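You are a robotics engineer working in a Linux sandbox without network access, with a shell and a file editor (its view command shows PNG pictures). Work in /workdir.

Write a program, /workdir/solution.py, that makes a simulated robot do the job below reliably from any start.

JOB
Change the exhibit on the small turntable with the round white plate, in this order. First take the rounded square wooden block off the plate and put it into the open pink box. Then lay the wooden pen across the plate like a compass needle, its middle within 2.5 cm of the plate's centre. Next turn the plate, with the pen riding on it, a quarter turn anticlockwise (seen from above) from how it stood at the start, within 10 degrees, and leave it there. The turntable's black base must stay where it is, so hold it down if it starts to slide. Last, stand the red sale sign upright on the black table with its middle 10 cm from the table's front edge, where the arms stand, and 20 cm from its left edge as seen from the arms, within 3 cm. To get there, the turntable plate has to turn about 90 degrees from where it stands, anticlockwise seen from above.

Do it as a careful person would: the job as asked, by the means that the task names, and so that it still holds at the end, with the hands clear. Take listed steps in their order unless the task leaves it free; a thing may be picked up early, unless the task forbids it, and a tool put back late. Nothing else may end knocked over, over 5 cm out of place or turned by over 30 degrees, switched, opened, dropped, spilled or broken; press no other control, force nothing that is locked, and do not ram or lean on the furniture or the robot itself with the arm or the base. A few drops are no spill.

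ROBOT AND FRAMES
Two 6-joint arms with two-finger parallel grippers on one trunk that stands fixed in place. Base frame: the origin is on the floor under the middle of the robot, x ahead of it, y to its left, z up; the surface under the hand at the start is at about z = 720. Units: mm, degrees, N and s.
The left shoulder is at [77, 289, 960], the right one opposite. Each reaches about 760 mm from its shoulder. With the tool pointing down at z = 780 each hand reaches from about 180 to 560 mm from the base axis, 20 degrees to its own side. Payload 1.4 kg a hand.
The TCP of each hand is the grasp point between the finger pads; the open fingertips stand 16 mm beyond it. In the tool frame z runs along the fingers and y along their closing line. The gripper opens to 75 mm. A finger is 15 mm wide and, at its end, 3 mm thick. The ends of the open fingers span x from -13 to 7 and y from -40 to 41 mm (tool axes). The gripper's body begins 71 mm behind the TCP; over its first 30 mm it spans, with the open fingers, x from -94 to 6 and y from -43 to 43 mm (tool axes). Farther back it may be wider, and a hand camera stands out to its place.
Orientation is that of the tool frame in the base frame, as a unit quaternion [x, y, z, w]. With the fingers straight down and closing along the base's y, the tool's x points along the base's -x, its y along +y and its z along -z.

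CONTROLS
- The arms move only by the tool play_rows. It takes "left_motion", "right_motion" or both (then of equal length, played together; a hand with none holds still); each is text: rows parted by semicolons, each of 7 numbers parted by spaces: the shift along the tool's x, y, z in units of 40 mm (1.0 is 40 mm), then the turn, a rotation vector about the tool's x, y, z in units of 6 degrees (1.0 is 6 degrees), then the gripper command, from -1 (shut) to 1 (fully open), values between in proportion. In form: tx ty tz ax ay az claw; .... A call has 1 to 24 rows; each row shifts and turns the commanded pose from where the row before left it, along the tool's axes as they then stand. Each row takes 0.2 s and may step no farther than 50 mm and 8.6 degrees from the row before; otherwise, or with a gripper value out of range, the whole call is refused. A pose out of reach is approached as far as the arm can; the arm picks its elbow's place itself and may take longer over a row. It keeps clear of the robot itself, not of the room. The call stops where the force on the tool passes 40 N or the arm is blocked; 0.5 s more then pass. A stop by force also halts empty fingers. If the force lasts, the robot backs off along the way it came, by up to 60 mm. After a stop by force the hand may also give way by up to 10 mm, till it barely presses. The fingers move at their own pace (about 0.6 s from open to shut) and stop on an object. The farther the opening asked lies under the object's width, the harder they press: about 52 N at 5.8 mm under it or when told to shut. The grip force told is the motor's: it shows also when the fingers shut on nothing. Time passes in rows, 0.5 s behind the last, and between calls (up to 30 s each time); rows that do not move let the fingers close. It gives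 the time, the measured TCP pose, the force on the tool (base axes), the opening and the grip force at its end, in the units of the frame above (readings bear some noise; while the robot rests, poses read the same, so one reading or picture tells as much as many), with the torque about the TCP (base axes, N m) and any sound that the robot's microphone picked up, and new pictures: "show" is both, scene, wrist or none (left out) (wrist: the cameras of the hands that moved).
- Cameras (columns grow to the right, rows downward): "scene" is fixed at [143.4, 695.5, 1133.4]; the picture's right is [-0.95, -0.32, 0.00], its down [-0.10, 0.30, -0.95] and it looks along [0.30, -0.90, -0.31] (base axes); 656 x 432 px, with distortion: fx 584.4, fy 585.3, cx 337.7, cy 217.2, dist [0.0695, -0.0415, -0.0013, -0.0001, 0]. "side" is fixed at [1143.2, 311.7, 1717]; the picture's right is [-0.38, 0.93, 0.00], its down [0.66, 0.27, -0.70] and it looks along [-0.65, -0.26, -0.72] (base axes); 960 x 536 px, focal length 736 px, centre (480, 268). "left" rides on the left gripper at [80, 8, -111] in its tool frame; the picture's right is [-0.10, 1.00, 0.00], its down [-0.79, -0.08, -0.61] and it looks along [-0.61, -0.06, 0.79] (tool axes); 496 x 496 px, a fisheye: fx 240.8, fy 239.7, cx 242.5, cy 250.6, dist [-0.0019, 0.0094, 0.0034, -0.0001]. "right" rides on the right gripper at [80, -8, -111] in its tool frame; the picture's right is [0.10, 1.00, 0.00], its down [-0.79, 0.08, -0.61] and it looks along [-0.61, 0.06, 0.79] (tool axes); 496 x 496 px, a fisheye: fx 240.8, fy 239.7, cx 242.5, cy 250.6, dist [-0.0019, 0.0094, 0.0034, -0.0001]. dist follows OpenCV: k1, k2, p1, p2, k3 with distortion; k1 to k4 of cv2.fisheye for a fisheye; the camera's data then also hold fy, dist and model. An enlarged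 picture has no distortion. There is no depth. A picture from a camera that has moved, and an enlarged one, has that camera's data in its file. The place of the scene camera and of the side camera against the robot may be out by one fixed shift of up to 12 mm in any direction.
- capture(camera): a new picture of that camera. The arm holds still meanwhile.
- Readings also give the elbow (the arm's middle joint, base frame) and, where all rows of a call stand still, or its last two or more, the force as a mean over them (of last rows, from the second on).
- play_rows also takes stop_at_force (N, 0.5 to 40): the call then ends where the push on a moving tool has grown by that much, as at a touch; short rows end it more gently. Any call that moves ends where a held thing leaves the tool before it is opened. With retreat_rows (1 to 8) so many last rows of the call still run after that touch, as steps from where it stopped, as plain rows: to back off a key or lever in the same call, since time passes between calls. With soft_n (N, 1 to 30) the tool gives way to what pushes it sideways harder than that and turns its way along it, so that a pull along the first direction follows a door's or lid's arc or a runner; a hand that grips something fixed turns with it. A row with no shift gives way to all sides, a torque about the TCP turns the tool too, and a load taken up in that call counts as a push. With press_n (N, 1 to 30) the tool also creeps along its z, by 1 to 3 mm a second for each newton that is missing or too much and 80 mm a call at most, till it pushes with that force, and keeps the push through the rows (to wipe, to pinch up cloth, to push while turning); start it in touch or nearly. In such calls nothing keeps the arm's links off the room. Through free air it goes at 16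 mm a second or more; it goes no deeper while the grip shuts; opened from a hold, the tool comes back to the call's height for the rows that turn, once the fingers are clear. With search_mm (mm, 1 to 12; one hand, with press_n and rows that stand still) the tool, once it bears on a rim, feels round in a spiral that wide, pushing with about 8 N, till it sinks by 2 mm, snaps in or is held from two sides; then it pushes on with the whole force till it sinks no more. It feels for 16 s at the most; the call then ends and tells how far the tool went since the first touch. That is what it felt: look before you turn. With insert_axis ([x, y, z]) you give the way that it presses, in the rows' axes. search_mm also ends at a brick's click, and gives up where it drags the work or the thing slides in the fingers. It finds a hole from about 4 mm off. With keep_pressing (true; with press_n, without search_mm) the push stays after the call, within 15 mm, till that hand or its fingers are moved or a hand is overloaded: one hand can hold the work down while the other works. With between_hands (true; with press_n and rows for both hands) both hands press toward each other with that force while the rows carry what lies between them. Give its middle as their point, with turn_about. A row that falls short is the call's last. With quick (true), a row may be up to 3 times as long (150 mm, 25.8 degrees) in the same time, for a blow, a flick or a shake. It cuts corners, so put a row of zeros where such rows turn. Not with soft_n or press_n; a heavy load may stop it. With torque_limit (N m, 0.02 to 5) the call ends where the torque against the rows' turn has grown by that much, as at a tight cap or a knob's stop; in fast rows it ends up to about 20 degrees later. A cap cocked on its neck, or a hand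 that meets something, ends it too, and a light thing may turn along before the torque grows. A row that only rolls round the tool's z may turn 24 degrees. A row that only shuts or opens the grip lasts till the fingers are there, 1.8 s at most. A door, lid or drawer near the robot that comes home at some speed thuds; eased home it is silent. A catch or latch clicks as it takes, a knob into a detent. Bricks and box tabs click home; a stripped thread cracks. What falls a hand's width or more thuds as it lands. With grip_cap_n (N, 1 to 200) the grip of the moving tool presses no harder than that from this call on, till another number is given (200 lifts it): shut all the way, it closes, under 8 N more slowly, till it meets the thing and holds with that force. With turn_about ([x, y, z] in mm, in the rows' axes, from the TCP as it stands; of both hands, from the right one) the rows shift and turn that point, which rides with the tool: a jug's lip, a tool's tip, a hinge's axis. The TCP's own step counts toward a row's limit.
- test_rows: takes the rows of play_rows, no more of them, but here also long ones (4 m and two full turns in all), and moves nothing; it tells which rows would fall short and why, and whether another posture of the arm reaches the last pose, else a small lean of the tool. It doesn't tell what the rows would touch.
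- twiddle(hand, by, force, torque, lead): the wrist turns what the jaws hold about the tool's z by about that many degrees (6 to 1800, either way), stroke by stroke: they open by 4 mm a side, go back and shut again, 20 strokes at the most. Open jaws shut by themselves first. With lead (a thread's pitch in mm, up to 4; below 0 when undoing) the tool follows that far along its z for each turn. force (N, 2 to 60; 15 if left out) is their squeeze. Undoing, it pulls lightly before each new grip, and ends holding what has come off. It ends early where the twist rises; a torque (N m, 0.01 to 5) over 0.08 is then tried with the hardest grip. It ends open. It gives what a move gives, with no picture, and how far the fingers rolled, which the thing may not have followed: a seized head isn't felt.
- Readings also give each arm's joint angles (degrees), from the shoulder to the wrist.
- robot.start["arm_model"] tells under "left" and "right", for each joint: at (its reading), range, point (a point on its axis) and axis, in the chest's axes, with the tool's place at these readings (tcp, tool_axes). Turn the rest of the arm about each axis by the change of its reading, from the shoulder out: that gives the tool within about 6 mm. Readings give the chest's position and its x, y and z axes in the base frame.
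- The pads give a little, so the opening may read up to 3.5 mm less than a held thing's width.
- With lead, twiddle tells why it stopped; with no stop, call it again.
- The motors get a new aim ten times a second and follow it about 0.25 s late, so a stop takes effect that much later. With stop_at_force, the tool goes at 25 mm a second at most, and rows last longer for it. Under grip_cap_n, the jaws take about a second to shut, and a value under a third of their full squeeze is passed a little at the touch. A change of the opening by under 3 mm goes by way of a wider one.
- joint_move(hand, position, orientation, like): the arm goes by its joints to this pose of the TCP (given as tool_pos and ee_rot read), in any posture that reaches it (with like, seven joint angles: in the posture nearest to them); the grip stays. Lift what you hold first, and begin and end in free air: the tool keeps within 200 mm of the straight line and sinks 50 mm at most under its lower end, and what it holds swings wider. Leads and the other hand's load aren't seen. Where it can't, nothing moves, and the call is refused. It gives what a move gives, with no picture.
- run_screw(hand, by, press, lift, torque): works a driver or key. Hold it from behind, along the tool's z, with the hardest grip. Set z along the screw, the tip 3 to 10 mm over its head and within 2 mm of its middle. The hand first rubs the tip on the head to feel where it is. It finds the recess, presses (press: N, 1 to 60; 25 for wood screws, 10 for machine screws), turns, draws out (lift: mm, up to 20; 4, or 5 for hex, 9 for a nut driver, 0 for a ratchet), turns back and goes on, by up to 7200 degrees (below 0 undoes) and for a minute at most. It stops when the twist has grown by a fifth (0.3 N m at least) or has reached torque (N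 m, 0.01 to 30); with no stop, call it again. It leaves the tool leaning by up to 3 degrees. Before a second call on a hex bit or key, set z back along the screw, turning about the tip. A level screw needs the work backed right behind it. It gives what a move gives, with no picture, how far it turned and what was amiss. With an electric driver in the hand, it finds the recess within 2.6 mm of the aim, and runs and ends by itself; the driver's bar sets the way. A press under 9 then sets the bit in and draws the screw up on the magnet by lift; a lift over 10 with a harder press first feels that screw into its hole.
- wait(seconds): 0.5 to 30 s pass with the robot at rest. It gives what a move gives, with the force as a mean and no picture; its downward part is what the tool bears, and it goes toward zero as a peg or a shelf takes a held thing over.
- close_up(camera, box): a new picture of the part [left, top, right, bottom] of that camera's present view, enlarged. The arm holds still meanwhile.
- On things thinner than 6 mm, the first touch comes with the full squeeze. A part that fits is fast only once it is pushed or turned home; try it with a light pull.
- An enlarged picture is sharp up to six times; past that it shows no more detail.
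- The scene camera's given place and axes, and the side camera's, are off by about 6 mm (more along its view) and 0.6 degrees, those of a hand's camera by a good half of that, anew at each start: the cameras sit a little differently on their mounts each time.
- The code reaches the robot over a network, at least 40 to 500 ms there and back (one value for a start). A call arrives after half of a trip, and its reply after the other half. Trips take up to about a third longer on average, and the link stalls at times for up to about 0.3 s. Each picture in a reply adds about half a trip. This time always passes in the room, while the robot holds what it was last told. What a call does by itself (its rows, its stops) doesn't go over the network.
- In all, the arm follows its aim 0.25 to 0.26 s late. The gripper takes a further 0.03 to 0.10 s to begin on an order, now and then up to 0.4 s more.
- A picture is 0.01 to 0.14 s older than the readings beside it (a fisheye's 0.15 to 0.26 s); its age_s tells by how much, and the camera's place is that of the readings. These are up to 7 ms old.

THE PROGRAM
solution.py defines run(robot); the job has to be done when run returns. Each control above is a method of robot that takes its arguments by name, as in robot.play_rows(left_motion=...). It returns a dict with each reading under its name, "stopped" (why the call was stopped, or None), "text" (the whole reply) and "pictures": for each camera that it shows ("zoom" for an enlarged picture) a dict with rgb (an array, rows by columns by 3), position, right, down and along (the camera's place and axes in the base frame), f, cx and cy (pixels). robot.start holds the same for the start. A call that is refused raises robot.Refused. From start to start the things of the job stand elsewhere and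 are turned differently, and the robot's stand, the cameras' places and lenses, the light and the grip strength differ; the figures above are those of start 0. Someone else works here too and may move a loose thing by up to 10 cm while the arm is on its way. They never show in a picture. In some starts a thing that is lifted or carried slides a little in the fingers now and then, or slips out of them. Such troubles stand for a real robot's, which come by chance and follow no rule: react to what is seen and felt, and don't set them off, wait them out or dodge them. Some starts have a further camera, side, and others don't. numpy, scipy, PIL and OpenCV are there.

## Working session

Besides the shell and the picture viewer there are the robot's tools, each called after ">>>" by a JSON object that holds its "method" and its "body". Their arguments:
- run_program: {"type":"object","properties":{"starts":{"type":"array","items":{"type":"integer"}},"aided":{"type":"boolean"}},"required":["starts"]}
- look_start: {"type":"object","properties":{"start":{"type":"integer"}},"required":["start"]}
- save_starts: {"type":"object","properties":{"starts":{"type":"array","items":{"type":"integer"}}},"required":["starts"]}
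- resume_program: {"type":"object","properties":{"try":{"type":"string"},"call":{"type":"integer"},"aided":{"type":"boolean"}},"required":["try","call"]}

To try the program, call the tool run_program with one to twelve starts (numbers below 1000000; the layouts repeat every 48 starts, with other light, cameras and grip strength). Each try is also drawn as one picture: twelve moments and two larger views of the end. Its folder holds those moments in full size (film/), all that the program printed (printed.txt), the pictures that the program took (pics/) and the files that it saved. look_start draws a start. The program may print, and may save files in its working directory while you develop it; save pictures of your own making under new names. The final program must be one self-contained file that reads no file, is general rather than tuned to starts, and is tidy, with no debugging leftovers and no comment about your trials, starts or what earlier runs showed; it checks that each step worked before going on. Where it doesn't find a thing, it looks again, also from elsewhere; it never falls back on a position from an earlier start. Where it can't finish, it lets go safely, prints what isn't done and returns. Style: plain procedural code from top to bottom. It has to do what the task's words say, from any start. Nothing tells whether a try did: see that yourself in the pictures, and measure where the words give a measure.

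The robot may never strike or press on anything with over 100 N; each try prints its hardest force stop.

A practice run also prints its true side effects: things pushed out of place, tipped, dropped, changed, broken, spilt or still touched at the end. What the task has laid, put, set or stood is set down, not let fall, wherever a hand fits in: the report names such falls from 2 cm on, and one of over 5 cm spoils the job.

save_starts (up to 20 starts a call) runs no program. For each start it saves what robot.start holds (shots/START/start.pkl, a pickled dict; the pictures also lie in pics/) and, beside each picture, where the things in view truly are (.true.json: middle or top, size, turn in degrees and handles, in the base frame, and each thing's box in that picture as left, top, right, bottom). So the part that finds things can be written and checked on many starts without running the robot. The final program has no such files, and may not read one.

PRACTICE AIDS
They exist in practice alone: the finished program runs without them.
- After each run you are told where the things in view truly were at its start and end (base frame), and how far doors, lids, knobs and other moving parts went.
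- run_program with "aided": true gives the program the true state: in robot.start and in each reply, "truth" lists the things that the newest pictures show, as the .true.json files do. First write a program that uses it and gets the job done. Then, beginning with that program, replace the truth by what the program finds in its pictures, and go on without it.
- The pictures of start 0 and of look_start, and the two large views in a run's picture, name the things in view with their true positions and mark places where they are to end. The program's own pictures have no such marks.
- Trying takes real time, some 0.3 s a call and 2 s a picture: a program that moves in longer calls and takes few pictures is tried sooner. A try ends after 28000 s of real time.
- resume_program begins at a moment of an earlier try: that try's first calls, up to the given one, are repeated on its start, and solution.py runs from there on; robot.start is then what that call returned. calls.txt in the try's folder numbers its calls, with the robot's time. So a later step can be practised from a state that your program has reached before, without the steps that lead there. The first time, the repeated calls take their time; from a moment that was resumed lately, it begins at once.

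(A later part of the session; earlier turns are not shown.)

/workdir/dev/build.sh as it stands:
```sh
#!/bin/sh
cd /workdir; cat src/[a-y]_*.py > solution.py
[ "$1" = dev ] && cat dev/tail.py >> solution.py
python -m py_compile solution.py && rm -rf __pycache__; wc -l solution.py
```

```bash
cd /workdir; cat src/c_arm.py
```

```text
# ---------------------------------------------------------------- arms

SHOULDERS = {"left": (60, 300, 960), "right": (60, -300, 960)}
UPPER_ARM, FOREARM, WRIST = 264.0, 252.2, 74.0
WRIST_TO_TOOL = np.array([44.0, 0.0, 166.4])
JOINT_RANGES = np.array([(-140, 140), (-88, 118), (-12, 161), (-74, 102), (-88, 88), (-118, 118)])
FINGERTIP = np.array([3.0, 0.0, 16.0])
OPEN = 75.0


def pointing(place, yaw, pitch):
    """The hand at a place, heading along yaw, with its fingers raised by pitch from straight down."""
    return frame(place, yaw, 180 - pitch)


def new_arm(name, readings):
    """level and white: see new_view.  lag: how far each joint trails its command.  load and hold: the thing in the
    fingers and its pose in the tool frame."""
    arm = SimpleNamespace(name=name, shoulder=np.array(SHOULDERS[name], float), level=np.array([-4.0, 0.0, 0.0]),
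                          white=np.ones(3), lag=np.zeros(6), opening=OPEN, load=None, hold=None)
    note(arm, readings)
    return arm


def note(arm, readings):
    arm.tool = frame(readings[arm.name + "_tool_pos"])
    arm.tool[:3, :3] = Rotation.from_quat(readings[arm.name + "_ee_rot"]).as_matrix()
    arm.gap = readings[arm.name + "_finger_gap"]
    arm.upthrust = readings[arm.name + "_wrist_force"][2]


def hand_of(arm):
    return levelled(arm.tool, arm.level)


def joints_for(arm, tool):
    """The joint angles for a pose of the tool, and how much of the arm's reach is to spare there."""
    wrist = carried(tool, -WRIST_TO_TOOL) - arm.shoulder
    turn = heading(wrist)
    fingers = tool[:3, 2] @ frame(yaw=turn)[:3, :3]
    lean, swing = heading(fingers[[2, 0]]) % 360, -np.degrees(np.arcsin(np.clip(fingers[1], -1, 1)))
    roll = yaw_of(inverse(frame(yaw=turn, pitch=lean, roll=swing)) @ tool)
    end = np.array([wrist[2], np.hypot(*wrist[:2]) - 20]) - WRIST * toward(lean)[:2]
    cosine = (end @ end - UPPER_ARM ** 2 - FOREARM ** 2) / (2 * UPPER_ARM * FOREARM)
    elbow = np.degrees(np.arccos(np.clip(cosine, -1, 1)))
    shoulder = heading(end) - heading(UPPER_ARM * toward(0) + FOREARM * toward(elbow))
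    joints = np.array([turn, shoulder, elbow, lean - shoulder - elbow, swing, roll])
    return joints, UPPER_ARM + FOREARM - np.linalg.norm(end)


def links(arm, joints):
    """The frames of the forearm, the wrist and the tool."""
    turn, shoulder, elbow, bend, swing, roll = joints
    upper_arm = frame(arm.shoulder, yaw=turn) @ frame((20, 0, 0), pitch=shoulder)
    forearm = upper_arm @ frame((0, 0, UPPER_ARM), pitch=elbow)
    wrist = forearm @ frame((0, 0, FOREARM), pitch=bend)
    return forearm, wrist, wrist @ frame((0, 0, WRIST), roll=swing) @ frame(yaw=roll) @ frame(WRIST_TO_TOOL)


def between(start, end, stride, turn=6.0):
    """Evenly spaced poses after the start, on the straight way to the end."""
    step = np.r_[end[:3, 3] - start[:3, 3], untwist(end @ inverse(start))[3:]]
    count = int(max(np.linalg.norm(step[:3]) / stride, np.linalg.norm(step[3:]) / turn)) + 1
    return [nudged(start, step * k / count) for k in range(1, count + 1)]


def play(robot, arm, steps, openings):
    rows = [" ".join(f"{value:.4f}" for value in (*step[:3] / 40, *step[3:] / 6, 2 * opening / OPEN - 1))
            for step, opening in zip(steps, openings)]
    arm.opening = openings[-1]
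    for first in range(0, len(rows), 24):
        reply = robot.play_rows(**{arm.name + "_motion": "; ".join(rows[first:first + 24])})
        note(arm, reply)
        if reply["stopped"]:
            arm.lag = np.zeros(6)
            raise Setback(f"the {arm.name} arm was stopped: {reply['stopped']}")


def follow(robot, arm, tools, opening):
    """Lead the tool through poses as it reads them.  Each joint is sent ahead by what friction makes it trail."""
    joints = joints_for(arm, arm.tool)[0]
    command, steps = links(arm, joints + arm.lag)[2], []
    for tool in tools:
        before, joints = joints, joints_for(arm, tool)[0]
        friction = np.array([0.18, 0.1 + apart(tool, frame(arm.shoulder)) / 850, 0.42, 0.3, 0.3, 0.25])
        arm.lag = np.clip(arm.lag + 4 * (joints - before), -friction, friction)
        for pose in between(command, links(arm, joints + arm.lag)[2], 45, 8):
            steps.append(untwist(inverse(command) @ pose))
            command = pose
    steps.append(np.zeros(6))
    play(robot, arm, steps, np.linspace(arm.opening, opening, len(steps) + 1)[1:])


def move(robot, arm, goals, stride=30.0, corrections=0, opening=None):
    """Take the hand through true poses in straight lines, by strides of so many mm."""
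    tools = [arm.tool]
    for goal in goals:
        tools += between(tools[-1], levelled(goal, -arm.level), stride)
    follow(robot, arm, tools[1:], arm.opening if opening is None else opening)
    for _ in range(corrections):
        if np.linalg.norm(arm.tool[:3, 3] - tools[-1][:3, 3]) > 2:
            follow(robot, arm, between(arm.tool, tools[-1], stride), arm.opening)


def grip(robot, arm, opening):
    play(robot, arm, np.zeros((3, 6)), [opening] * 3)


# ---------------------------------------------------------------- planning

def solid(corners):
    return np.unique(ConvexHull(corners).equations.round(4), axis=0)


FINGERS = {side: solid(finger_points(0, side)) for side in (1, -1)}
GRIPPER = [solid(lattice((6, -94), (-50, 50), (-58, -110))), solid(lattice((-8, -80), (-38, 38), (-110, -200))),
           solid(lattice((66, 108), (-28, 28), (-100, -144)))]
FOREARM_LINK = solid(lattice((-35, 35), (-35, 35), (0, FOREARM)))
WRIST_LINK = solid(lattice((-40, 40), (-42, 42), (-38, WRIST + 35)))
ROBOT_BEAM = lattice((130, 170), range(-420, 421, 15), (820, 850, 880))
IMPOSSIBLE = 100.0


def obstacles(places, without=()):
    return np.vstack([ROBOT_BEAM] + [carried(places[thing.name], thing.bulk) for thing in THINGS
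                                     if thing.name in places and thing.name not in without])


def awkwardness(arm, hand, cloud, opening, hold=None):
    """A cost that grows as the arm nears its limits, or as it or its load nears a cloud of points."""
    joints, spare = joints_for(arm, hand)
    margin = np.minimum(joints - JOINT_RANGES[:, 0], JOINT_RANGES[:, 1] - joints).min()
    cost = max(0, 1.15 - spare / 17) ** 2 + max(0, 1.15 - margin / 12) ** 2
    if cost > 4:
        return IMPOSSIBLE * cost
    forearm, wrist, _ = links(arm, joints)
    parts = [(forearm, FOREARM_LINK, 30), (wrist, WRIST_LINK, 30)] + [(hand, part, 25) for part in GRIPPER]
    parts += [(hand @ frame((0, side * opening / 2, 0)), FINGERS[side], 15) for side in FINGERS]
    if hold is not None:
        parts.append((hand @ hold, solid(arm.load.bulk), 25))
    shortfall = max(1.15 - (carried(inverse(pose), cloud) @ faces[:, :3].T + faces[:, 3]).max(axis=1).min() / room
                    for pose, faces, room in parts)
    return IMPOSSIBLE * (cost + max(0, shortfall) ** 2)


def option(cost, hands, opening, hold=None, **details):
    """A way to do something: what it costs in itself, and the poses that the hand has to take for it."""
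    return SimpleNamespace(cost=cost, hands=hands, opening=opening, hold=hold, **details)


def cheapest(arm, options, cloud, limit=IMPOSSIBLE):
    """The best option that is possible, with its awkwardness added to its cost, or None."""
    best = None
    for candidate in sorted(options, key=lambda one: one.cost):
        bound, worst = min(limit, best.cost - candidate.cost if best else np.inf), 0.0
        for hand in candidate.hands:
            if worst < bound:
                worst = max(worst, awkwardness(arm, hand, cloud, candidate.opening, candidate.hold))
        if worst < bound:
            candidate.cost += worst
            best = candidate
    return best


def needed(plan, purpose):
    if plan is None:
        raise Setback(f"the arm has no clear way to {purpose}")
    return plan


def raised(pose, height):
    """The pose, no lower than this height."""
    return shifted(pose, UP * max(0, height - pose[2, 3]))


def swing(arm, start, goal):
    """Poses on the way that turns all joints evenly."""
    return [links(arm, joints)[2] for joints in np.linspace(joints_for(arm, start)[0], joints_for(arm, goal)[0], 7)]


def along(start, corners):
    return [pose for one, other in zip([start] + corners, corners) for pose in between(one, other, 20, 10)]


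def route(places, arm, start, goal):
    """The corners of a clear way for the hand: straight if it can be, else over or round what is in between.  A load
    is kept low where it can be."""
    climb = 0.8 if arm.load else 0.12
    ways = [(0, [goal])]
    for rise in 0, 30, 60, 100, 140, 180:
        ends = [raised(pose, min(start[2, 3], goal[2, 3]) + rise) for pose in (start, goal)]
        ways += [(1 + climb * rise, ends + [goal]), (10 + climb * rise, swing(arm, *ends) + [goal])]
    straight = between(start, goal, 2, 2)
    for distance, angle, rise in product((30, 60, 100, 140), range(0, 360, 45), (0, 30, 70)):
        detour = shifted(straight[len(straight) // 2], distance * toward(angle) + rise * UP)
        ways.append((distance / 10 + 3 * climb * rise, [detour, goal]))
    for leeway in 12, 30, 60:
        options = [option(cost, [hand for hand in along(start, corners) if distance_between(hand, start) > leeway],
                          max(arm.gap, arm.opening), arm.hold, corners=corners) for cost, corners in ways]
        way = cheapest(arm, options, obstacles(places), IMPOSSIBLE + leeway - 10)
        if way:
            return way.corners
    raise Setback(f"the {arm.name} arm has no clear way")


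def travel(robot, places, arm, goal, corrections=0):
    move(robot, arm, route(places, arm, hand_of(arm), goal), 25 if arm.load else 35, corrections)
    if distance_between(hand_of(arm), goal) > 40:
        raise Setback(f"the {arm.name} arm doesn't get where it is sent")
```

```bash
cd /workdir; cat src/d_job.py
```

```text
# ---------------------------------------------------------------- looking for things

PARKED = {"left": pointing((320, 310, 980), 0, 15), "right": pointing((320, -310, 980), 0, 15)}
LOOKOUTS = {
    "left": [pointing((335, 220, 980), 0, 3), pointing((380, 150, 990), 0, 50), pointing((340, 90, 985), -20, 8),
             pointing((420, 230, 985), -25, 30), pointing((330, 270, 980), 10, 3), pointing((430, 40, 990), -10, 55)],
    "right": [pointing((340, -260, 950), 0, 8), pointing((380, -370, 980), 0, 12), pointing((350, -140, 960), 25, 12),
              pointing((420, -250, 985), -10, 30), pointing((290, -340, 950), -20, 3)],
}


def look(robot, places, arm, things=()):
    """Take a picture with the hand's camera, level it by the plate and look for things in it.  The view's "found"
    names those that it shows.  Where the plate seems to have shifted, the table under it has too."""
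    view = new_view(robot.capture(camera=arm.name)["pictures"][arm.name], arm.tool, arm.gap, arm.level, arm.white)
    if arm.load:
        find_in_hand(view, arm)
    earlier = dict(places)
    view.found = [thing.name for thing in (PLATE, *things) if spot(view, places, thing)]
    if "plate" in view.found:
        arm.white = colour_cast(view, places)
        if "plate" in earlier and "table" in earlier and "table" not in view.found:
            places["table"] = shifted(places["table"], (places["plate"] - earlier["plate"])[:3, 3])
    arm.level = view.level
    return view


def find_in_hand(view, arm):
    """Bring the load's pose in the fingers up to date, and blank it out of the view.  It counts as having slid down or
    swung only where that fits the picture plainly better."""
    hand, doubt = hand_of(arm), view.doubt
    view.doubt = np.eye(3) * 1e-4
    best = fit(view, arm.load, hand @ arm.hold, (10, 3, 0, 0, 0, 3))
    freedom = (6, 3, 6, 0, 0, 3) if arm.load is SIGN else (6, 3, 6, 3, 10, 3)
    slid = max((fit(view, arm.load, shifted(hand @ arm.hold, -drop * UP), freedom) for drop in (0, 9, 18, 27)),
               key=lambda one: one.quality)
    if slid.quality > best.quality + 0.1:
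        best = slid
    if best.quality > 0.6:
        arm.hold = inverse(hand) @ best.pose
    view.doubt = doubt
    hide(view, inverse(view.mount) @ arm.hold, np.vstack(arm.load.parts))


def locate(robot, places, arm, thing, also=(), usable=lambda: True):
    """Look for a thing from where the hand is, then from one lookout after the other, until it is seen at a place
    that is usable."""
    for lookout in [None] + LOOKOUTS[arm.name]:
        if lookout is not None:
            travel(robot, places, arm, lookout)
        if thing.name in look(robot, places, arm, (*also, thing)).found and usable():
            return
    raise Setback(f"the {thing.name} isn't to be seen where it is needed")


def park(robot, places, arm):
    if distance_between(hand_of(arm), PARKED[arm.name]) > 30:
        travel(robot, places, arm, PARKED[arm.name])


def take_over(robot, places, arms, name):
    """The arm of that name, once the other one is out of its way."""
    park(robot, places, arms["left" if name == "right" else "right"])
    return arms[name]


def find(robot, places, arms, thing, first, usable=lambda: True):
    """Look for a thing with one arm and, failing that, with the other."""
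    second = "left" if first == "right" else "right"
    try:
        locate(robot, places, take_over(robot, places, arms, first), thing, usable=usable)
    except Setback:
        locate(robot, places, take_over(robot, places, arms, second), thing, usable=usable)


# ---------------------------------------------------------------- taking things and setting them down

# arm: the usual one.  pitch: the hand's best pitch; with the block it leans back far enough to stay over the box.
# lift and rise: how high the thing is lifted, and brought over its place.  leg: how far the hand goes between looks.
# depth: how far the hand feels its way down; the light box would be dragged along if it were pressed on.
HANDLING = {"block": SimpleNamespace(arm="right", pitch=35, lift=35, rise=75, leg=600, depth=15),
            "pen": SimpleNamespace(arm="left", pitch=25, lift=40, rise=30, leg=600, depth=30),
            "sign": SimpleNamespace(arm="left", pitch=15, lift=22, rise=22, leg=130, depth=50)}


def destination(places, arm, thing):
    """Where a thing is to stand, and the heading that it should have there."""
    if thing is BLOCK:
        return np.r_[places["box"][:2, 3], BOX_FLOOR_Z], heading(places["box"][:3, 3] - arm.shoulder) / 2
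    if thing is PEN:
        return places["plate"][:3, 3], heading(places["plate"][:3, 3] - SHOULDERS["left"])
    return carried(places["table"], (100, -200, 0)), yaw_of(places["table"]) + 90


def plan_set_down(places, arm, thing, hold, lie, chosen=None):
    """The hand's best pose for standing a thing at its place, and the pose above it.  It keeps close to an earlier
    choice."""
    place, best_yaw = destination(places, arm, thing)
    options = []
    for turn in range(-180, 180, 5):
        hand = frame(place, best_yaw + turn) @ lie.pose @ inverse(hold)
        cost = abs(wrapped(turn, 180)) / 2 + (60 if thing is SIGN and abs(turn) > 90 else 0)
        if chosen:
            cost = abs(wrapped(turn - chosen.turn)) * 4
        options.append(option(cost, [hand, shifted(hand, HANDLING[thing.name].rise * UP)], 45, turn=turn))
    return cheapest(arm, options, obstacles(places, without=[thing.name, "box"]))


def backed(hand, back, rise):
    return shifted(hand, rise * UP - back * hand[:3, 2])


def pinches(point, yaw, width, pitch):
    """Ways to pinch the block or the pen with the fingertips at a point.  From "hover" the hand takes a last look,
    then it goes by "approach" to "start" and shuts at "end"."""
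    hand = pointing(point, yaw, pitch) @ frame(-FINGERTIP)
    hover = backed(hand, 25, 50)
    for cost, room in (0, 44), (4, 31), (15, 18):
        yield option(cost, [hand, hover], min(width + room, OPEN), hover=hover, approach=[shifted(hand, 25 * UP)],
                     start=hand, end=hand, shove=np.zeros(3))


def board_grasps(point, length_yaw, width, pitch):
    """Ways to take the sign by its board.  A far sign can only be reached askew: the hand then goes a little to the
    side, and comes back while the fingers shut and swing the board in between them, which shoves it forward.  The last
    look is always taken from one side, since the board's edge alone tells little."""
    for skew in range(-55, 56, 5):
        yaw, sine = length_yaw + skew, np.sin(np.radians(skew))
        end = pointing(point - 10 * np.sin(np.radians(pitch)) * toward(yaw), yaw, pitch)
        start = shifted(end, 25 * sine * toward(yaw + 90))
        approach = [backed(start, 75, 30), backed(start, 55, 10)]
        shove = 50 * (1 - np.cos(np.radians(skew))) * toward(yaw)
        for aside in (165 * sine - 85, 165 * sine + 85) if abs(skew) < 30 else [0]:
            hover = shifted(approach[0], aside * toward(yaw + 90))
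            yield option(1.2 * abs(skew) + abs(aside) / 15, [start, shifted(end, 22 * UP), hover], OPEN, hover=hover,
                         approach=approach, start=start, end=end, shove=shove)


def hold_in(hand, pose):
    """A thing's pose in the tool frame, once the shutting fingers have brought it into line."""
    turn = wrapped(heading(hand[:3, 1]) - 90 - yaw_of(pose), 180)
    return inverse(hand) @ nudged(pose, np.r_[0, 0, 0, 0, 0, turn])


def plan_grasp(places, arm, thing, blind=()):
    """The best grasp from which the thing can also be set down at its place, or None.  It shuns the blind poses, from
    which the thing couldn't be made out."""
    pose = places[thing.name]
    lie = rest_of(thing, pose)
    point = carried(footprint(thing, pose), lie.grip)
    options = []
    for pitch, side in product(range(0, 86 if thing is SIGN else 46, 5), (0, 180)):
        grasps = list((board_grasps if thing is SIGN else pinches)(point, yaw_of(pose) + side, lie.width, pitch))
        delivery = plan_set_down(places, arm, thing, hold_in(grasps[0].end, pose), lie)
        for grasp in grasps if delivery else []:
            grasp.cost += 0.6 * abs(pitch - HANDLING[thing.name].pitch) + delivery.cost
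            grasp.cost += min(distance_between(grasp.hover, hand_of(arm)) / 6, 10)
            grasp.cost += sum(max(0, 80 - distance_between(grasp.hover, hand)) for hand in blind)
            options.append(grasp)
    return cheapest(arm, options, obstacles(places, without=[thing.name]))


def best_arm(places, arms, thing):
    """The name of the arm that takes a thing to its place with most ease, or None."""
    plans = {name: plan_grasp(places, arm, thing) for name, arm in arms.items()}
    costs = {name: plan.cost + (0 if name == HANDLING[thing.name].arm else 40 if thing is not SIGN else 300)
             for name, plan in plans.items() if plan}
    return min(costs, key=costs.get, default=None)


def advance(robot, places, arm, goal, leg):
    """Go one leg of the way to a goal."""
    way = along(hand_of(arm), route(places, arm, hand_of(arm), goal))
    gone = np.cumsum([np.linalg.norm(one[:3, 3] - other[:3, 3]) for one, other in zip([hand_of(arm)] + way, way)])
    way = way if gone[-1] < 1.25 * leg else way[:np.searchsorted(gone, leg) + 1]
    move(robot, arm, way, 25, 1)
    if distance_between(hand_of(arm), way[-1]) > 40:
        raise Setback(f"the {arm.name} arm doesn't get where it is sent")


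def pick_up(robot, places, arm, thing):
    """Go to a thing, see that it is still there, take it and lift it clear."""
    if arm.opening < OPEN:
        grip(robot, arm, OPEN)
    seen, blind = False, []
    for _ in range(14):
        grasp = needed(plan_grasp(places, arm, thing, blind), f"the {thing.name}")
        if seen and distance_between(grasp.hover, hand_of(arm)) < 35:
            break
        advance(robot, places, arm, grasp.hover, HANDLING[thing.name].leg)
        seen = thing.name in look(robot, places, arm, [thing]).found
        if not seen and distance_between(grasp.hover, hand_of(arm)) < 45:
            blind.append(grasp.hover)
            locate(robot, places, arm, thing)
    else:
        raise Setback(f"the {thing.name} doesn't stay in one place")
    move(robot, arm, grasp.approach, 20, 1, grasp.opening)
    move(robot, arm, [grasp.start], 10)
    if thing is SIGN:
        move(robot, arm, [grasp.end], 2, opening=6)
    grip(robot, arm, 0)
    if abs(arm.gap - rest_of(thing, places[thing.name]).width - 2) > 5.5:
        raise Setback(f"the fingers missed the {thing.name}")
    arm.load, arm.hold = thing, hold_in(hand_of(arm), shifted(places.pop(thing.name), grasp.shove))
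    move(robot, arm, [shifted(hand_of(arm), HANDLING[thing.name].lift * UP)], 10, 1)


def check_hold(arm):
    if arm.gap < 3:
        raise Setback(f"the {arm.load.name} slipped out of the fingers")


def carry(robot, places, arm):
    """Bring the load over its place, leg by leg, and give the hand's pose for setting it down."""
    thing, plan = arm.load, None
    for _ in range(14):
        check_hold(arm)
        view = look(robot, places, arm, [BOX] if thing is BLOCK and plan else [])
        lie = rest_of(thing, hand_of(arm) @ arm.hold)
        plan = needed(plan_set_down(places, arm, thing, arm.hold, lie, plan), f"the place for the {thing.name}")
        hand, hover = plan.hands
        if distance_between(hover, hand_of(arm)) > 25:
            advance(robot, places, arm, hover, HANDLING[thing.name].leg)
        elif thing is BLOCK and "box" not in view.found:
            locate(robot, places, arm, BOX)
        else:
            return hand
    raise Setback(f"the {thing.name} doesn't get to its place")


def lower(robot, arm, hand, depth):
    """Lower the hand over a pose by short steps, until it falls behind its command and is felt to bear on something.
    Then take the strain off, or the arm would spring aside as the fingers open."""
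    top, behind = hand_of(arm)[2, 3], 0.0
    for sent in np.arange(5, depth + 5, 5):
        move(robot, arm, [shifted(hand, (hand_of(arm)[2, 3] - 5 - hand[2, 3]) * UP)])
        behind = sent - (top - hand_of(arm)[2, 3])
        if behind + arm.upthrust > 9.5:
            break
    if behind > 3:
        play(robot, arm, [np.r_[(behind - 2) * arm.tool[2, :3], 0, 0, 0], np.zeros(6)], [arm.opening] * 2)


def set_down(robot, places, arm, hand):
    """Lower the load until it stands, let it settle between the slackened fingers, open them and draw back."""
    thing = arm.load
    move(robot, arm, [shifted(hand, 14 * UP)], 15, 1)
    lower(robot, arm, hand, HANDLING[thing.name].depth)
    check_hold(arm)
    places[thing.name] = hand @ arm.hold
    arm.load = arm.hold = None
    grip(robot, arm, arm.gap + 6)
    move(robot, arm, [shifted(hand_of(arm), 6 * UP)], 2, opening=OPEN if thing is SIGN else arm.gap + 24)
    move(robot, arm, [backed(hand_of(arm), 10, 70)], 15)


def transfer(robot, places, arms, thing):
    """Find a thing and take it to its place.  Gives the arm that did it."""
    find(robot, places, arms, thing, HANDLING[thing.name].arm, usable=lambda: best_arm(places, arms, thing))
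    arm = take_over(robot, places, arms, best_arm(places, arms, thing))
    pick_up(robot, places, arm, thing)
    set_down(robot, places, arm, carry(robot, places, arm))
    return arm


def let_go(robot, places, arm):
    """After a setback: lower whatever is still held onto what is under it, open the hand and lift it clear."""
    if arm.load:
        thing, pose = arm.load, hand_of(arm) @ arm.hold
        fall = max(0, carried(pose, thing.bulk)[:, 2].min() - ground(places, thing, pose[:3, 3]))
        places[thing.name] = standing(places, thing, pose)
        arm.load = arm.hold = None
        if arm.gap > 3:
            with suppress(Setback):
                lower(robot, arm, hand_of(arm), fall + 15)
    if hand_of(arm)[2, 3] < 930:
        with suppress(Setback):
            grip(robot, arm, OPEN if hand_of(arm)[2, 3] > 830 else np.clip(arm.gap + 30, arm.opening, OPEN))
            move(robot, arm, [backed(hand_of(arm), 10, 70)], 15)


# ---------------------------------------------------------------- the plate

LETTERING_RADII = np.arange(66, 90, 0.5)


def plate_viewpoint(places, arm):
    """A pose from which the hand's camera sees the whole plate below the fingers."""
    centre = places["plate"][:3, 3]
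    options = [option(pitch, [pointing(centre, heading(centre - arm.shoulder), pitch) @ frame((-55, 0, -120))], OPEN)
               for pitch in range(25, 51, 5)]
    return needed(cheapest(arm, options, obstacles(places)), "a view of the plate").hands[0]


def read_plate(robot, places, arm, viewpoint, things=()):
    """A close view of the plate.  Its "lettering" is the print on the plate's border, unrolled by half degrees."""
    travel(robot, places, arm, viewpoint, 1)
    view = look(robot, places, arm, things)
    if "plate" not in view.found:
        raise Setback("the plate isn't to be seen")
    rings = np.array([at_height(circle(radius, 720), 0) for radius in LETTERING_RADII]) + places["plate"][:3, 3]
    border = np.clip(pixels(view, to_camera(view), rings[-1]), 0, np.array(view.free.shape[::-1]) - 1)
    box = [int(value) for value in (*border.min(axis=0), *border.max(axis=0))]
    picture = robot.close_up(camera=arm.name, box=box)["pictures"]["zoom"]
    close = new_view(picture, arm.tool, arm.gap, arm.level, arm.white)
    spots = pixels(close, to_camera(close), rings)
    grey = gaussian_filter(sampled(close.colours["grey"], spots), 1, mode=("nearest", "wrap"))
    paper = grey_closing(grey, size=(11, 9), mode=("nearest", "wrap"))
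    wood = gaussian_filter(sampled(close.colours["wood"], spots), 1.5, mode=("nearest", "wrap"))
    covered = (wood > np.median(wood) + 0.35) | (paper < 0.6 * np.median(paper)) | ~in_sight(close, spots)
    ink = np.minimum(1 - grey / paper, 0.15) * ~grey_dilation(covered, size=(9, 11), mode=("nearest", "wrap"))
    view.lettering = gaussian_filter(ink, 0.8, mode="wrap") - gaussian_filter(ink, (2, 8), mode="wrap")
    return view


def lettering_turn(before, after):
    """By how much the print has turned from one close view to another, or None where no good match stands out."""
    turns = np.arange(-90, 270, 0.5)
    columns = np.argmax(gaussian_filter1d((before ** 2).sum(axis=0), 20, mode="wrap")) + np.arange(-50, 51)
    word = unit(before[4:-4, columns % 720].ravel())
    match = np.array([max(word @ unit(after[row:row + len(before) - 8, (columns + round(2 * turn)) % 720].ravel())
                          for row in range(9)) for turn in turns])
    best = np.argmax(match)
    rival = match[np.abs(wrapped(turns - turns[best])) > 4].max()
    return turns[best] if match[best] > max(0.5, 1.4 * rival) else None


def inspect_exhibit(robot, places, arms, plate):
    """See how far the pen lies from the plate's middle, and bring the plate's turn and its base's slide up to date.
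    The turn is followed by the pen that rides on the plate, and set right by the print where that can be made out."""
    view = read_plate(robot, places, take_over(robot, places, arms, "left"), plate.viewpoint, [PEN])
    pen_yaw = yaw_of(places["pen"]) if "pen" in view.found else None
    if pen_yaw is not None and plate.pen_yaw is not None:
        plate.turned += wrapped(pen_yaw - plate.pen_yaw - plate.pushed / 2, 180) + plate.pushed / 2
    by_print = lettering_turn(plate.lettering, view.lettering)
    if by_print is not None:
        plate.turned = by_print
    plate.pen_yaw, plate.pushed, plate.slid = pen_yaw, 0.0, apart(places["plate"], plate.home)
    plate.pen_off = np.inf if pen_yaw is None else apart(footprint(PEN, places["pen"]), places["plate"])


def push_plate_round(robot, places, arm, angle, press):
    """Turn the plate with the shut fingertips laid on it beside the pen, pressed on by so many mm."""
    centre = places["plate"][:3, 3]
    inward = heading(arm.shoulder - centre)

    def tips_at(bearing, pitch, height=0.0):
        return pointing(centre + 70 * toward(bearing) + height * UP, inward + 180, pitch) @ frame(-FINGERTIP)

    options = []
    for offset in range(-170, 181, 10):
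        first = inward + offset - angle
        if abs(np.sin(np.radians(first - yaw_of(places["pen"])))) > 0.6:
            for pitch in 20, 30, 40:
                hands = [tips_at(first + angle * k / 3, pitch, 5) for k in range(4)]
                options.append(option(abs(offset) / 5 + pitch / 5, hands, 0, first=first, pitch=pitch))
    stroke = needed(cheapest(arm, options, obstacles(places, without=["plate", "pen"])), "the plate")
    grip(robot, arm, 0)
    travel(robot, places, arm, tips_at(stroke.first, stroke.pitch, 60))
    move(robot, arm, [tips_at(stroke.first, stroke.pitch, 6)], 12, 1)
    touched = heading(carried(hand_of(arm), FINGERTIP) - centre)
    move(robot, arm, [shifted(hand_of(arm), -(6 + press) * UP)], 4)
    for _ in range(3):
        tips = carried(hand_of(arm), FINGERTIP) - centre
        left = wrapped(touched + angle - heading(tips))
        if abs(left) > 1.5:
            bearings = np.linspace(0, left, int(abs(left) / 6) + 2)[1:] + heading(tips)
            move(robot, arm, [tips_at(bearing, stroke.pitch, tips[2]) for bearing in bearings])
    move(robot, arm, [shifted(hand_of(arm), (press + 70) * UP)], 8)


# ---------------------------------------------------------------- the steps

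def survey(robot, places, arms, plate):
    """Find what stands on the table, and note how the plate stands before anything is touched."""
    left, right = arms["left"], arms["right"]
    travel(robot, places, right, LOOKOUTS["right"][0])
    look(robot, places, right, [BOX])
    park(robot, places, right)
    for lookout in LOOKOUTS["left"][:2]:
        travel(robot, places, left, lookout)
        look(robot, places, left, [thing for thing in (TABLE, PEN, SIGN) if thing.name not in places])
    for thing in PLATE, SIGN, TABLE:
        if thing.name not in places:
            find(robot, places, arms, thing, "left")
    plate.viewpoint = plate_viewpoint(places, take_over(robot, places, arms, "left"))
    plate.lettering = read_plate(robot, places, left, plate.viewpoint, [BLOCK]).lettering
    plate.home = places["plate"]


def box_the_block(robot, places, arms, plate):
    find(robot, places, arms, BOX, "right")
    arm = transfer(robot, places, arms, BLOCK)
    locate(robot, places, arm, BLOCK, also=[BOX], usable=lambda: in_the_box(places, places["block"][:3, 3]))


def lay_the_pen(robot, places, arms, plate):
    plate.pen_yaw = None
    transfer(robot, places, arms, PEN)
    inspect_exhibit(robot, places, arms, plate)
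    if plate.pen_off > 14:
        raise Setback("the pen isn't in the middle of the plate")


def turn_the_plate(robot, places, arms, plate, tolerance=4):
    """Turn the plate stroke by stroke.  The fingertips press harder where they slip or where the base begins to slide,
    which holds it down."""
    press = 7.0
    for _ in range(8):
        before, slid, pushed = plate.turned, plate.slid, plate.pushed
        inspect_exhibit(robot, places, arms, plate)
        if plate.pen_off > 20:
            lay_the_pen(robot, places, arms, plate)
        if abs(plate.turned - 90) < tolerance:
            return
        if pushed and (wrapped(plate.turned - before) / pushed < 0.4 or plate.slid > slid + 5):
            press = min(press + 4, 19)
        plate.pushed = wrapped(90 - plate.turned)
        push_plate_round(robot, places, arms["left"], plate.pushed, press)
    raise Setback("the plate doesn't come round to a quarter turn")


def stand_the_sign(robot, places, arms, plate):
    transfer(robot, places, arms, SIGN)
    arm = take_over(robot, places, arms, "left")
    travel(robot, places, arm, pointing(destination(places, arm, SIGN)[0] + (30, 30, 265), 0, 3))
    grip(robot, arm, 0)
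    locate(robot, places, arm, SIGN, also=[TABLE])
    place, yaw = destination(places, arm, SIGN)
    if apart(places["sign"], frame(place)) > 14 or abs(wrapped(yaw_of(places["sign"]) - yaw, 180)) > 25:
        raise Setback("the sign isn't at its place")


def check_the_exhibit(robot, places, arms, plate):
    turn_the_plate(robot, places, arms, plate, tolerance=8)


def clear_hands(robot, places, arms):
    for arm in sorted(arms.values(), key=lambda one: -distance_between(hand_of(one), PARKED[one.name])):
        let_go(robot, places, arm)
        with suppress(Setback):
            park(robot, places, arm)


def attempt(robot, places, arms, plate, step):
    """Try a step until it has worked, a few times at the most."""
    for _ in range(5):
        try:
            step(robot, places, arms, plate)
            return True
        except (Setback, robot.Refused) as setback:
            print("setback:", setback)
            clear_hands(robot, places, arms)
    return False


def run(robot):
    arms = {name: new_arm(name, robot.start) for name in SHOULDERS}
    places = {}
    plate = SimpleNamespace(turned=0.0, pushed=0.0, slid=0.0, pen_yaw=None)
    steps = [survey, box_the_block, lay_the_pen, turn_the_plate, stand_the_sign, check_the_exhibit]
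    while steps and attempt(robot, places, arms, plate, steps[0]):
        steps.pop(0)
    clear_hands(robot, places, arms)
    print("not done: " + ", ".join(step.__name__.replace("_", " ") for step in steps) if steps else "done")
```

```bash
cd /workdir; dev/build.sh dev; cat dev/tail.py; awk 'length>120' solution.py
```

```text
1231 solution.py


# ---------------------------------------------------------------- development recorder
import pickle as _pk, sys as _sys, traceback as _tb, time as _time
np.set_printoptions(precision=1, suppress=True, linewidth=200)
_LOG, _TXT, _TRUE = [], [], {}
_NAMES = {'wooden soap bar': 'block', 'gift box': 'box', 'wooden pen': 'pen', 'turntable plate': 'plate', 'sale sign': 'sign'}
def _stack():
    return '>'.join(f.name for f in _tb.extract_stack() if f.name[0] not in '_<' and f.name in globals() and f.name not in ('run', 'attempt', 'follow', 'play', 'look'))
def _say(*a): _TXT.append(' '.join(str(x) for x in a))
_print = print
def print(*a, **k): _print(*a, **k); _say('##', *a)
class _Rec:
    def __init__(self, robot): self.r = robot; self.start = robot.start; self.Refused = robot.Refused; self.n = 0
    def __getattr__(self, name):
        def call(**kw):
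            rep = getattr(self.r, name)(**kw); self.n += 1; _TRUE['n'] = self.n
            _LOG.append((name, kw, {k: v for k, v in rep.items() if k != 'text'}))
            if name in ('capture', 'close_up'):
                _TRUE['now'] = {_NAMES[t['name']]: t for t in rep.get('truth', []) if t['name'] in _NAMES and 'centre' in t}
            return rep
        return call
_spot, _move, _look, _run, _fih, _fit, _lt, _tab = spot, move, look, run, find_in_hand, fit, lettering_turn, tab_showing
_FITS = []
def fit(*a, **k):
    f = _fit(*a, **k); _FITS.append(f.quality); return f
def lettering_turn(a, b):
    t = _lt(a, b); _say('    print', t)
    if t is None: _print('no print match')
    return t
def spot(view, places, thing):
    _FITS.clear(); ok = _spot(view, places, thing); view.quality = max(_FITS + [0]); t = _TRUE.get('now', {}).get(thing.name)
    o = '    %s %s' % (thing.name, 'q%.2f' % getattr(view, 'quality', 0))
    if ok: o += ' at %s yaw %.0f tilt %.0f' % (places[thing.name][:3, 3], yaw_of(places[thing.name]), tilt_of(places[thing.name]))
    else: o += ' NOT FOUND'
    if t: o += '  TRUE %s yaw %s tilt %s %s' % (t['centre'], t.get('yaw'), t.get('tilt'), t.get('now', ''))
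    _say(o); return ok
def find_in_hand(view, arm):
    old = hand_of(arm) @ arm.hold; _FITS.clear(); r = _fih(view, arm); view.quality = (_FITS[0], max(_FITS[1:])); new = hand_of(arm) @ arm.hold; t = _TRUE.get('now', {}).get(arm.load.name)
    _say('    held q%.2f/%.2f' % view.quality, new[:3, 3], 'yaw %.0f tilt %.0f' % (yaw_of(new), tilt_of(new)), 'change', untwist(inverse(old) @ new), 'TRUE', t and (t['centre'], t.get('yaw'), t.get('tilt')))
    return r
def look(robot, places, arm, *a, **k):
    _say(_TRUE.get('n', 0) + 1, 'LOOK', _stack()); v = _look(robot, places, arm, *a, **k); _say('    level', v.level); return v
def move(robot, arm, goals, *a, **k):
    n = _TRUE.get('n', 0)
    try: _move(robot, arm, goals, *a, **k)
    finally:
        H = hand_of(arm); g = goals[-1]; e = np.r_[H[:3, 3] - g[:3, 3], untwist(H @ inverse(g))[3:]]
        _say('%d-%d' % (n + 1, _TRUE.get('n', 0)), arm.name[0], _stack(), len(goals), g[:3, 3].round().astype(int), 'y%.0f p%.0f' % (heading(np.cross(g[:3, 1], UP)), np.degrees(np.arccos(np.clip(-g[2, 2], -1, 1)))), 'err', e[:3], '%.1f' % np.linalg.norm(e[3:]), 'gap', arm.gap, 'F', np.round(_LOG[-1][2][arm.name + '_wrist_force']).astype(int))
def run(robot):
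    t0 = _time.process_time()
    try: _run(_Rec(robot))
    except Exception: _print(_tb.format_exc()[-1200:])
    _print('calls', len(_LOG), 'pictures', sum(c[0] != 'play_rows' for c in _LOG), 'cpu %.0f' % (_time.process_time() - t0))
    _pk.dump((robot.start, _LOG), open('log.pkl', 'wb')); open('trace.txt', 'w').write('\n'.join(_TXT) + '\n')
_NAMES = {'wooden soap bar': 'block', 'gift box': 'box', 'wooden pen': 'pen', 'turntable plate': 'plate', 'sale sign': 'sign'}
    return '>'.join(f.name for f in _tb.extract_stack() if f.name[0] not in '_<' and f.name in globals() and f.name not in ('run', 'attempt', 'follow', 'play', 'look'))
                _TRUE['now'] = {_NAMES[t['name']]: t for t in rep.get('truth', []) if t['name'] in _NAMES and 'centre' in t}
    _FITS.clear(); ok = _spot(view, places, thing); view.quality = max(_FITS + [0]); t = _TRUE.get('now', {}).get(thing.name)
    if ok: o += ' at %s yaw %.0f tilt %.0f' % (places[thing.name][:3, 3], yaw_of(places[thing.name]), tilt_of(places[thing.name]))
    old = hand_of(arm) @ arm.hold; _FITS.clear(); r = _fih(view, arm); view.quality = (_FITS[0], max(_FITS[1:])); new = hand_of(arm) @ arm.hold; t = _TRUE.get('now', {}).get(arm.load.name)
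    _say('    held q%.2f/%.2f' % view.quality, new[:3, 3], 'yaw %.0f tilt %.0f' % (yaw_of(new), tilt_of(new)), 'change', untwist(inverse(old) @ new), 'TRUE', t and (t['centre'], t.get('yaw'), t.get('tilt')))
    _say(_TRUE.get('n', 0) + 1, 'LOOK', _stack()); v = _look(robot, places, arm, *a, **k); _say('    level', v.level); return v
        _say('%d-%d' % (n + 1, _TRUE.get('n', 0)), arm.name[0], _stack(), len(goals), g[:3, 3].round().astype(int), 'y%.0f p%.0f' % (heading(np.cross(g[:3, 1], UP)), np.degrees(np.arccos(np.clip(-g[2, 2], -1, 1)))), 'err', e[:3], '%.1f' % np.linalg.norm(e[3:]), 'gap', arm.gap, 'F', np.round(_LOG[-1][2][arm.name + '_wrist_force']).astype(int))
    _print('calls', len(_LOG), 'pictures', sum(c[0] != 'play_rows' for c in _LOG), 'cpu %.0f' % (_time.process_time() - t0))
```

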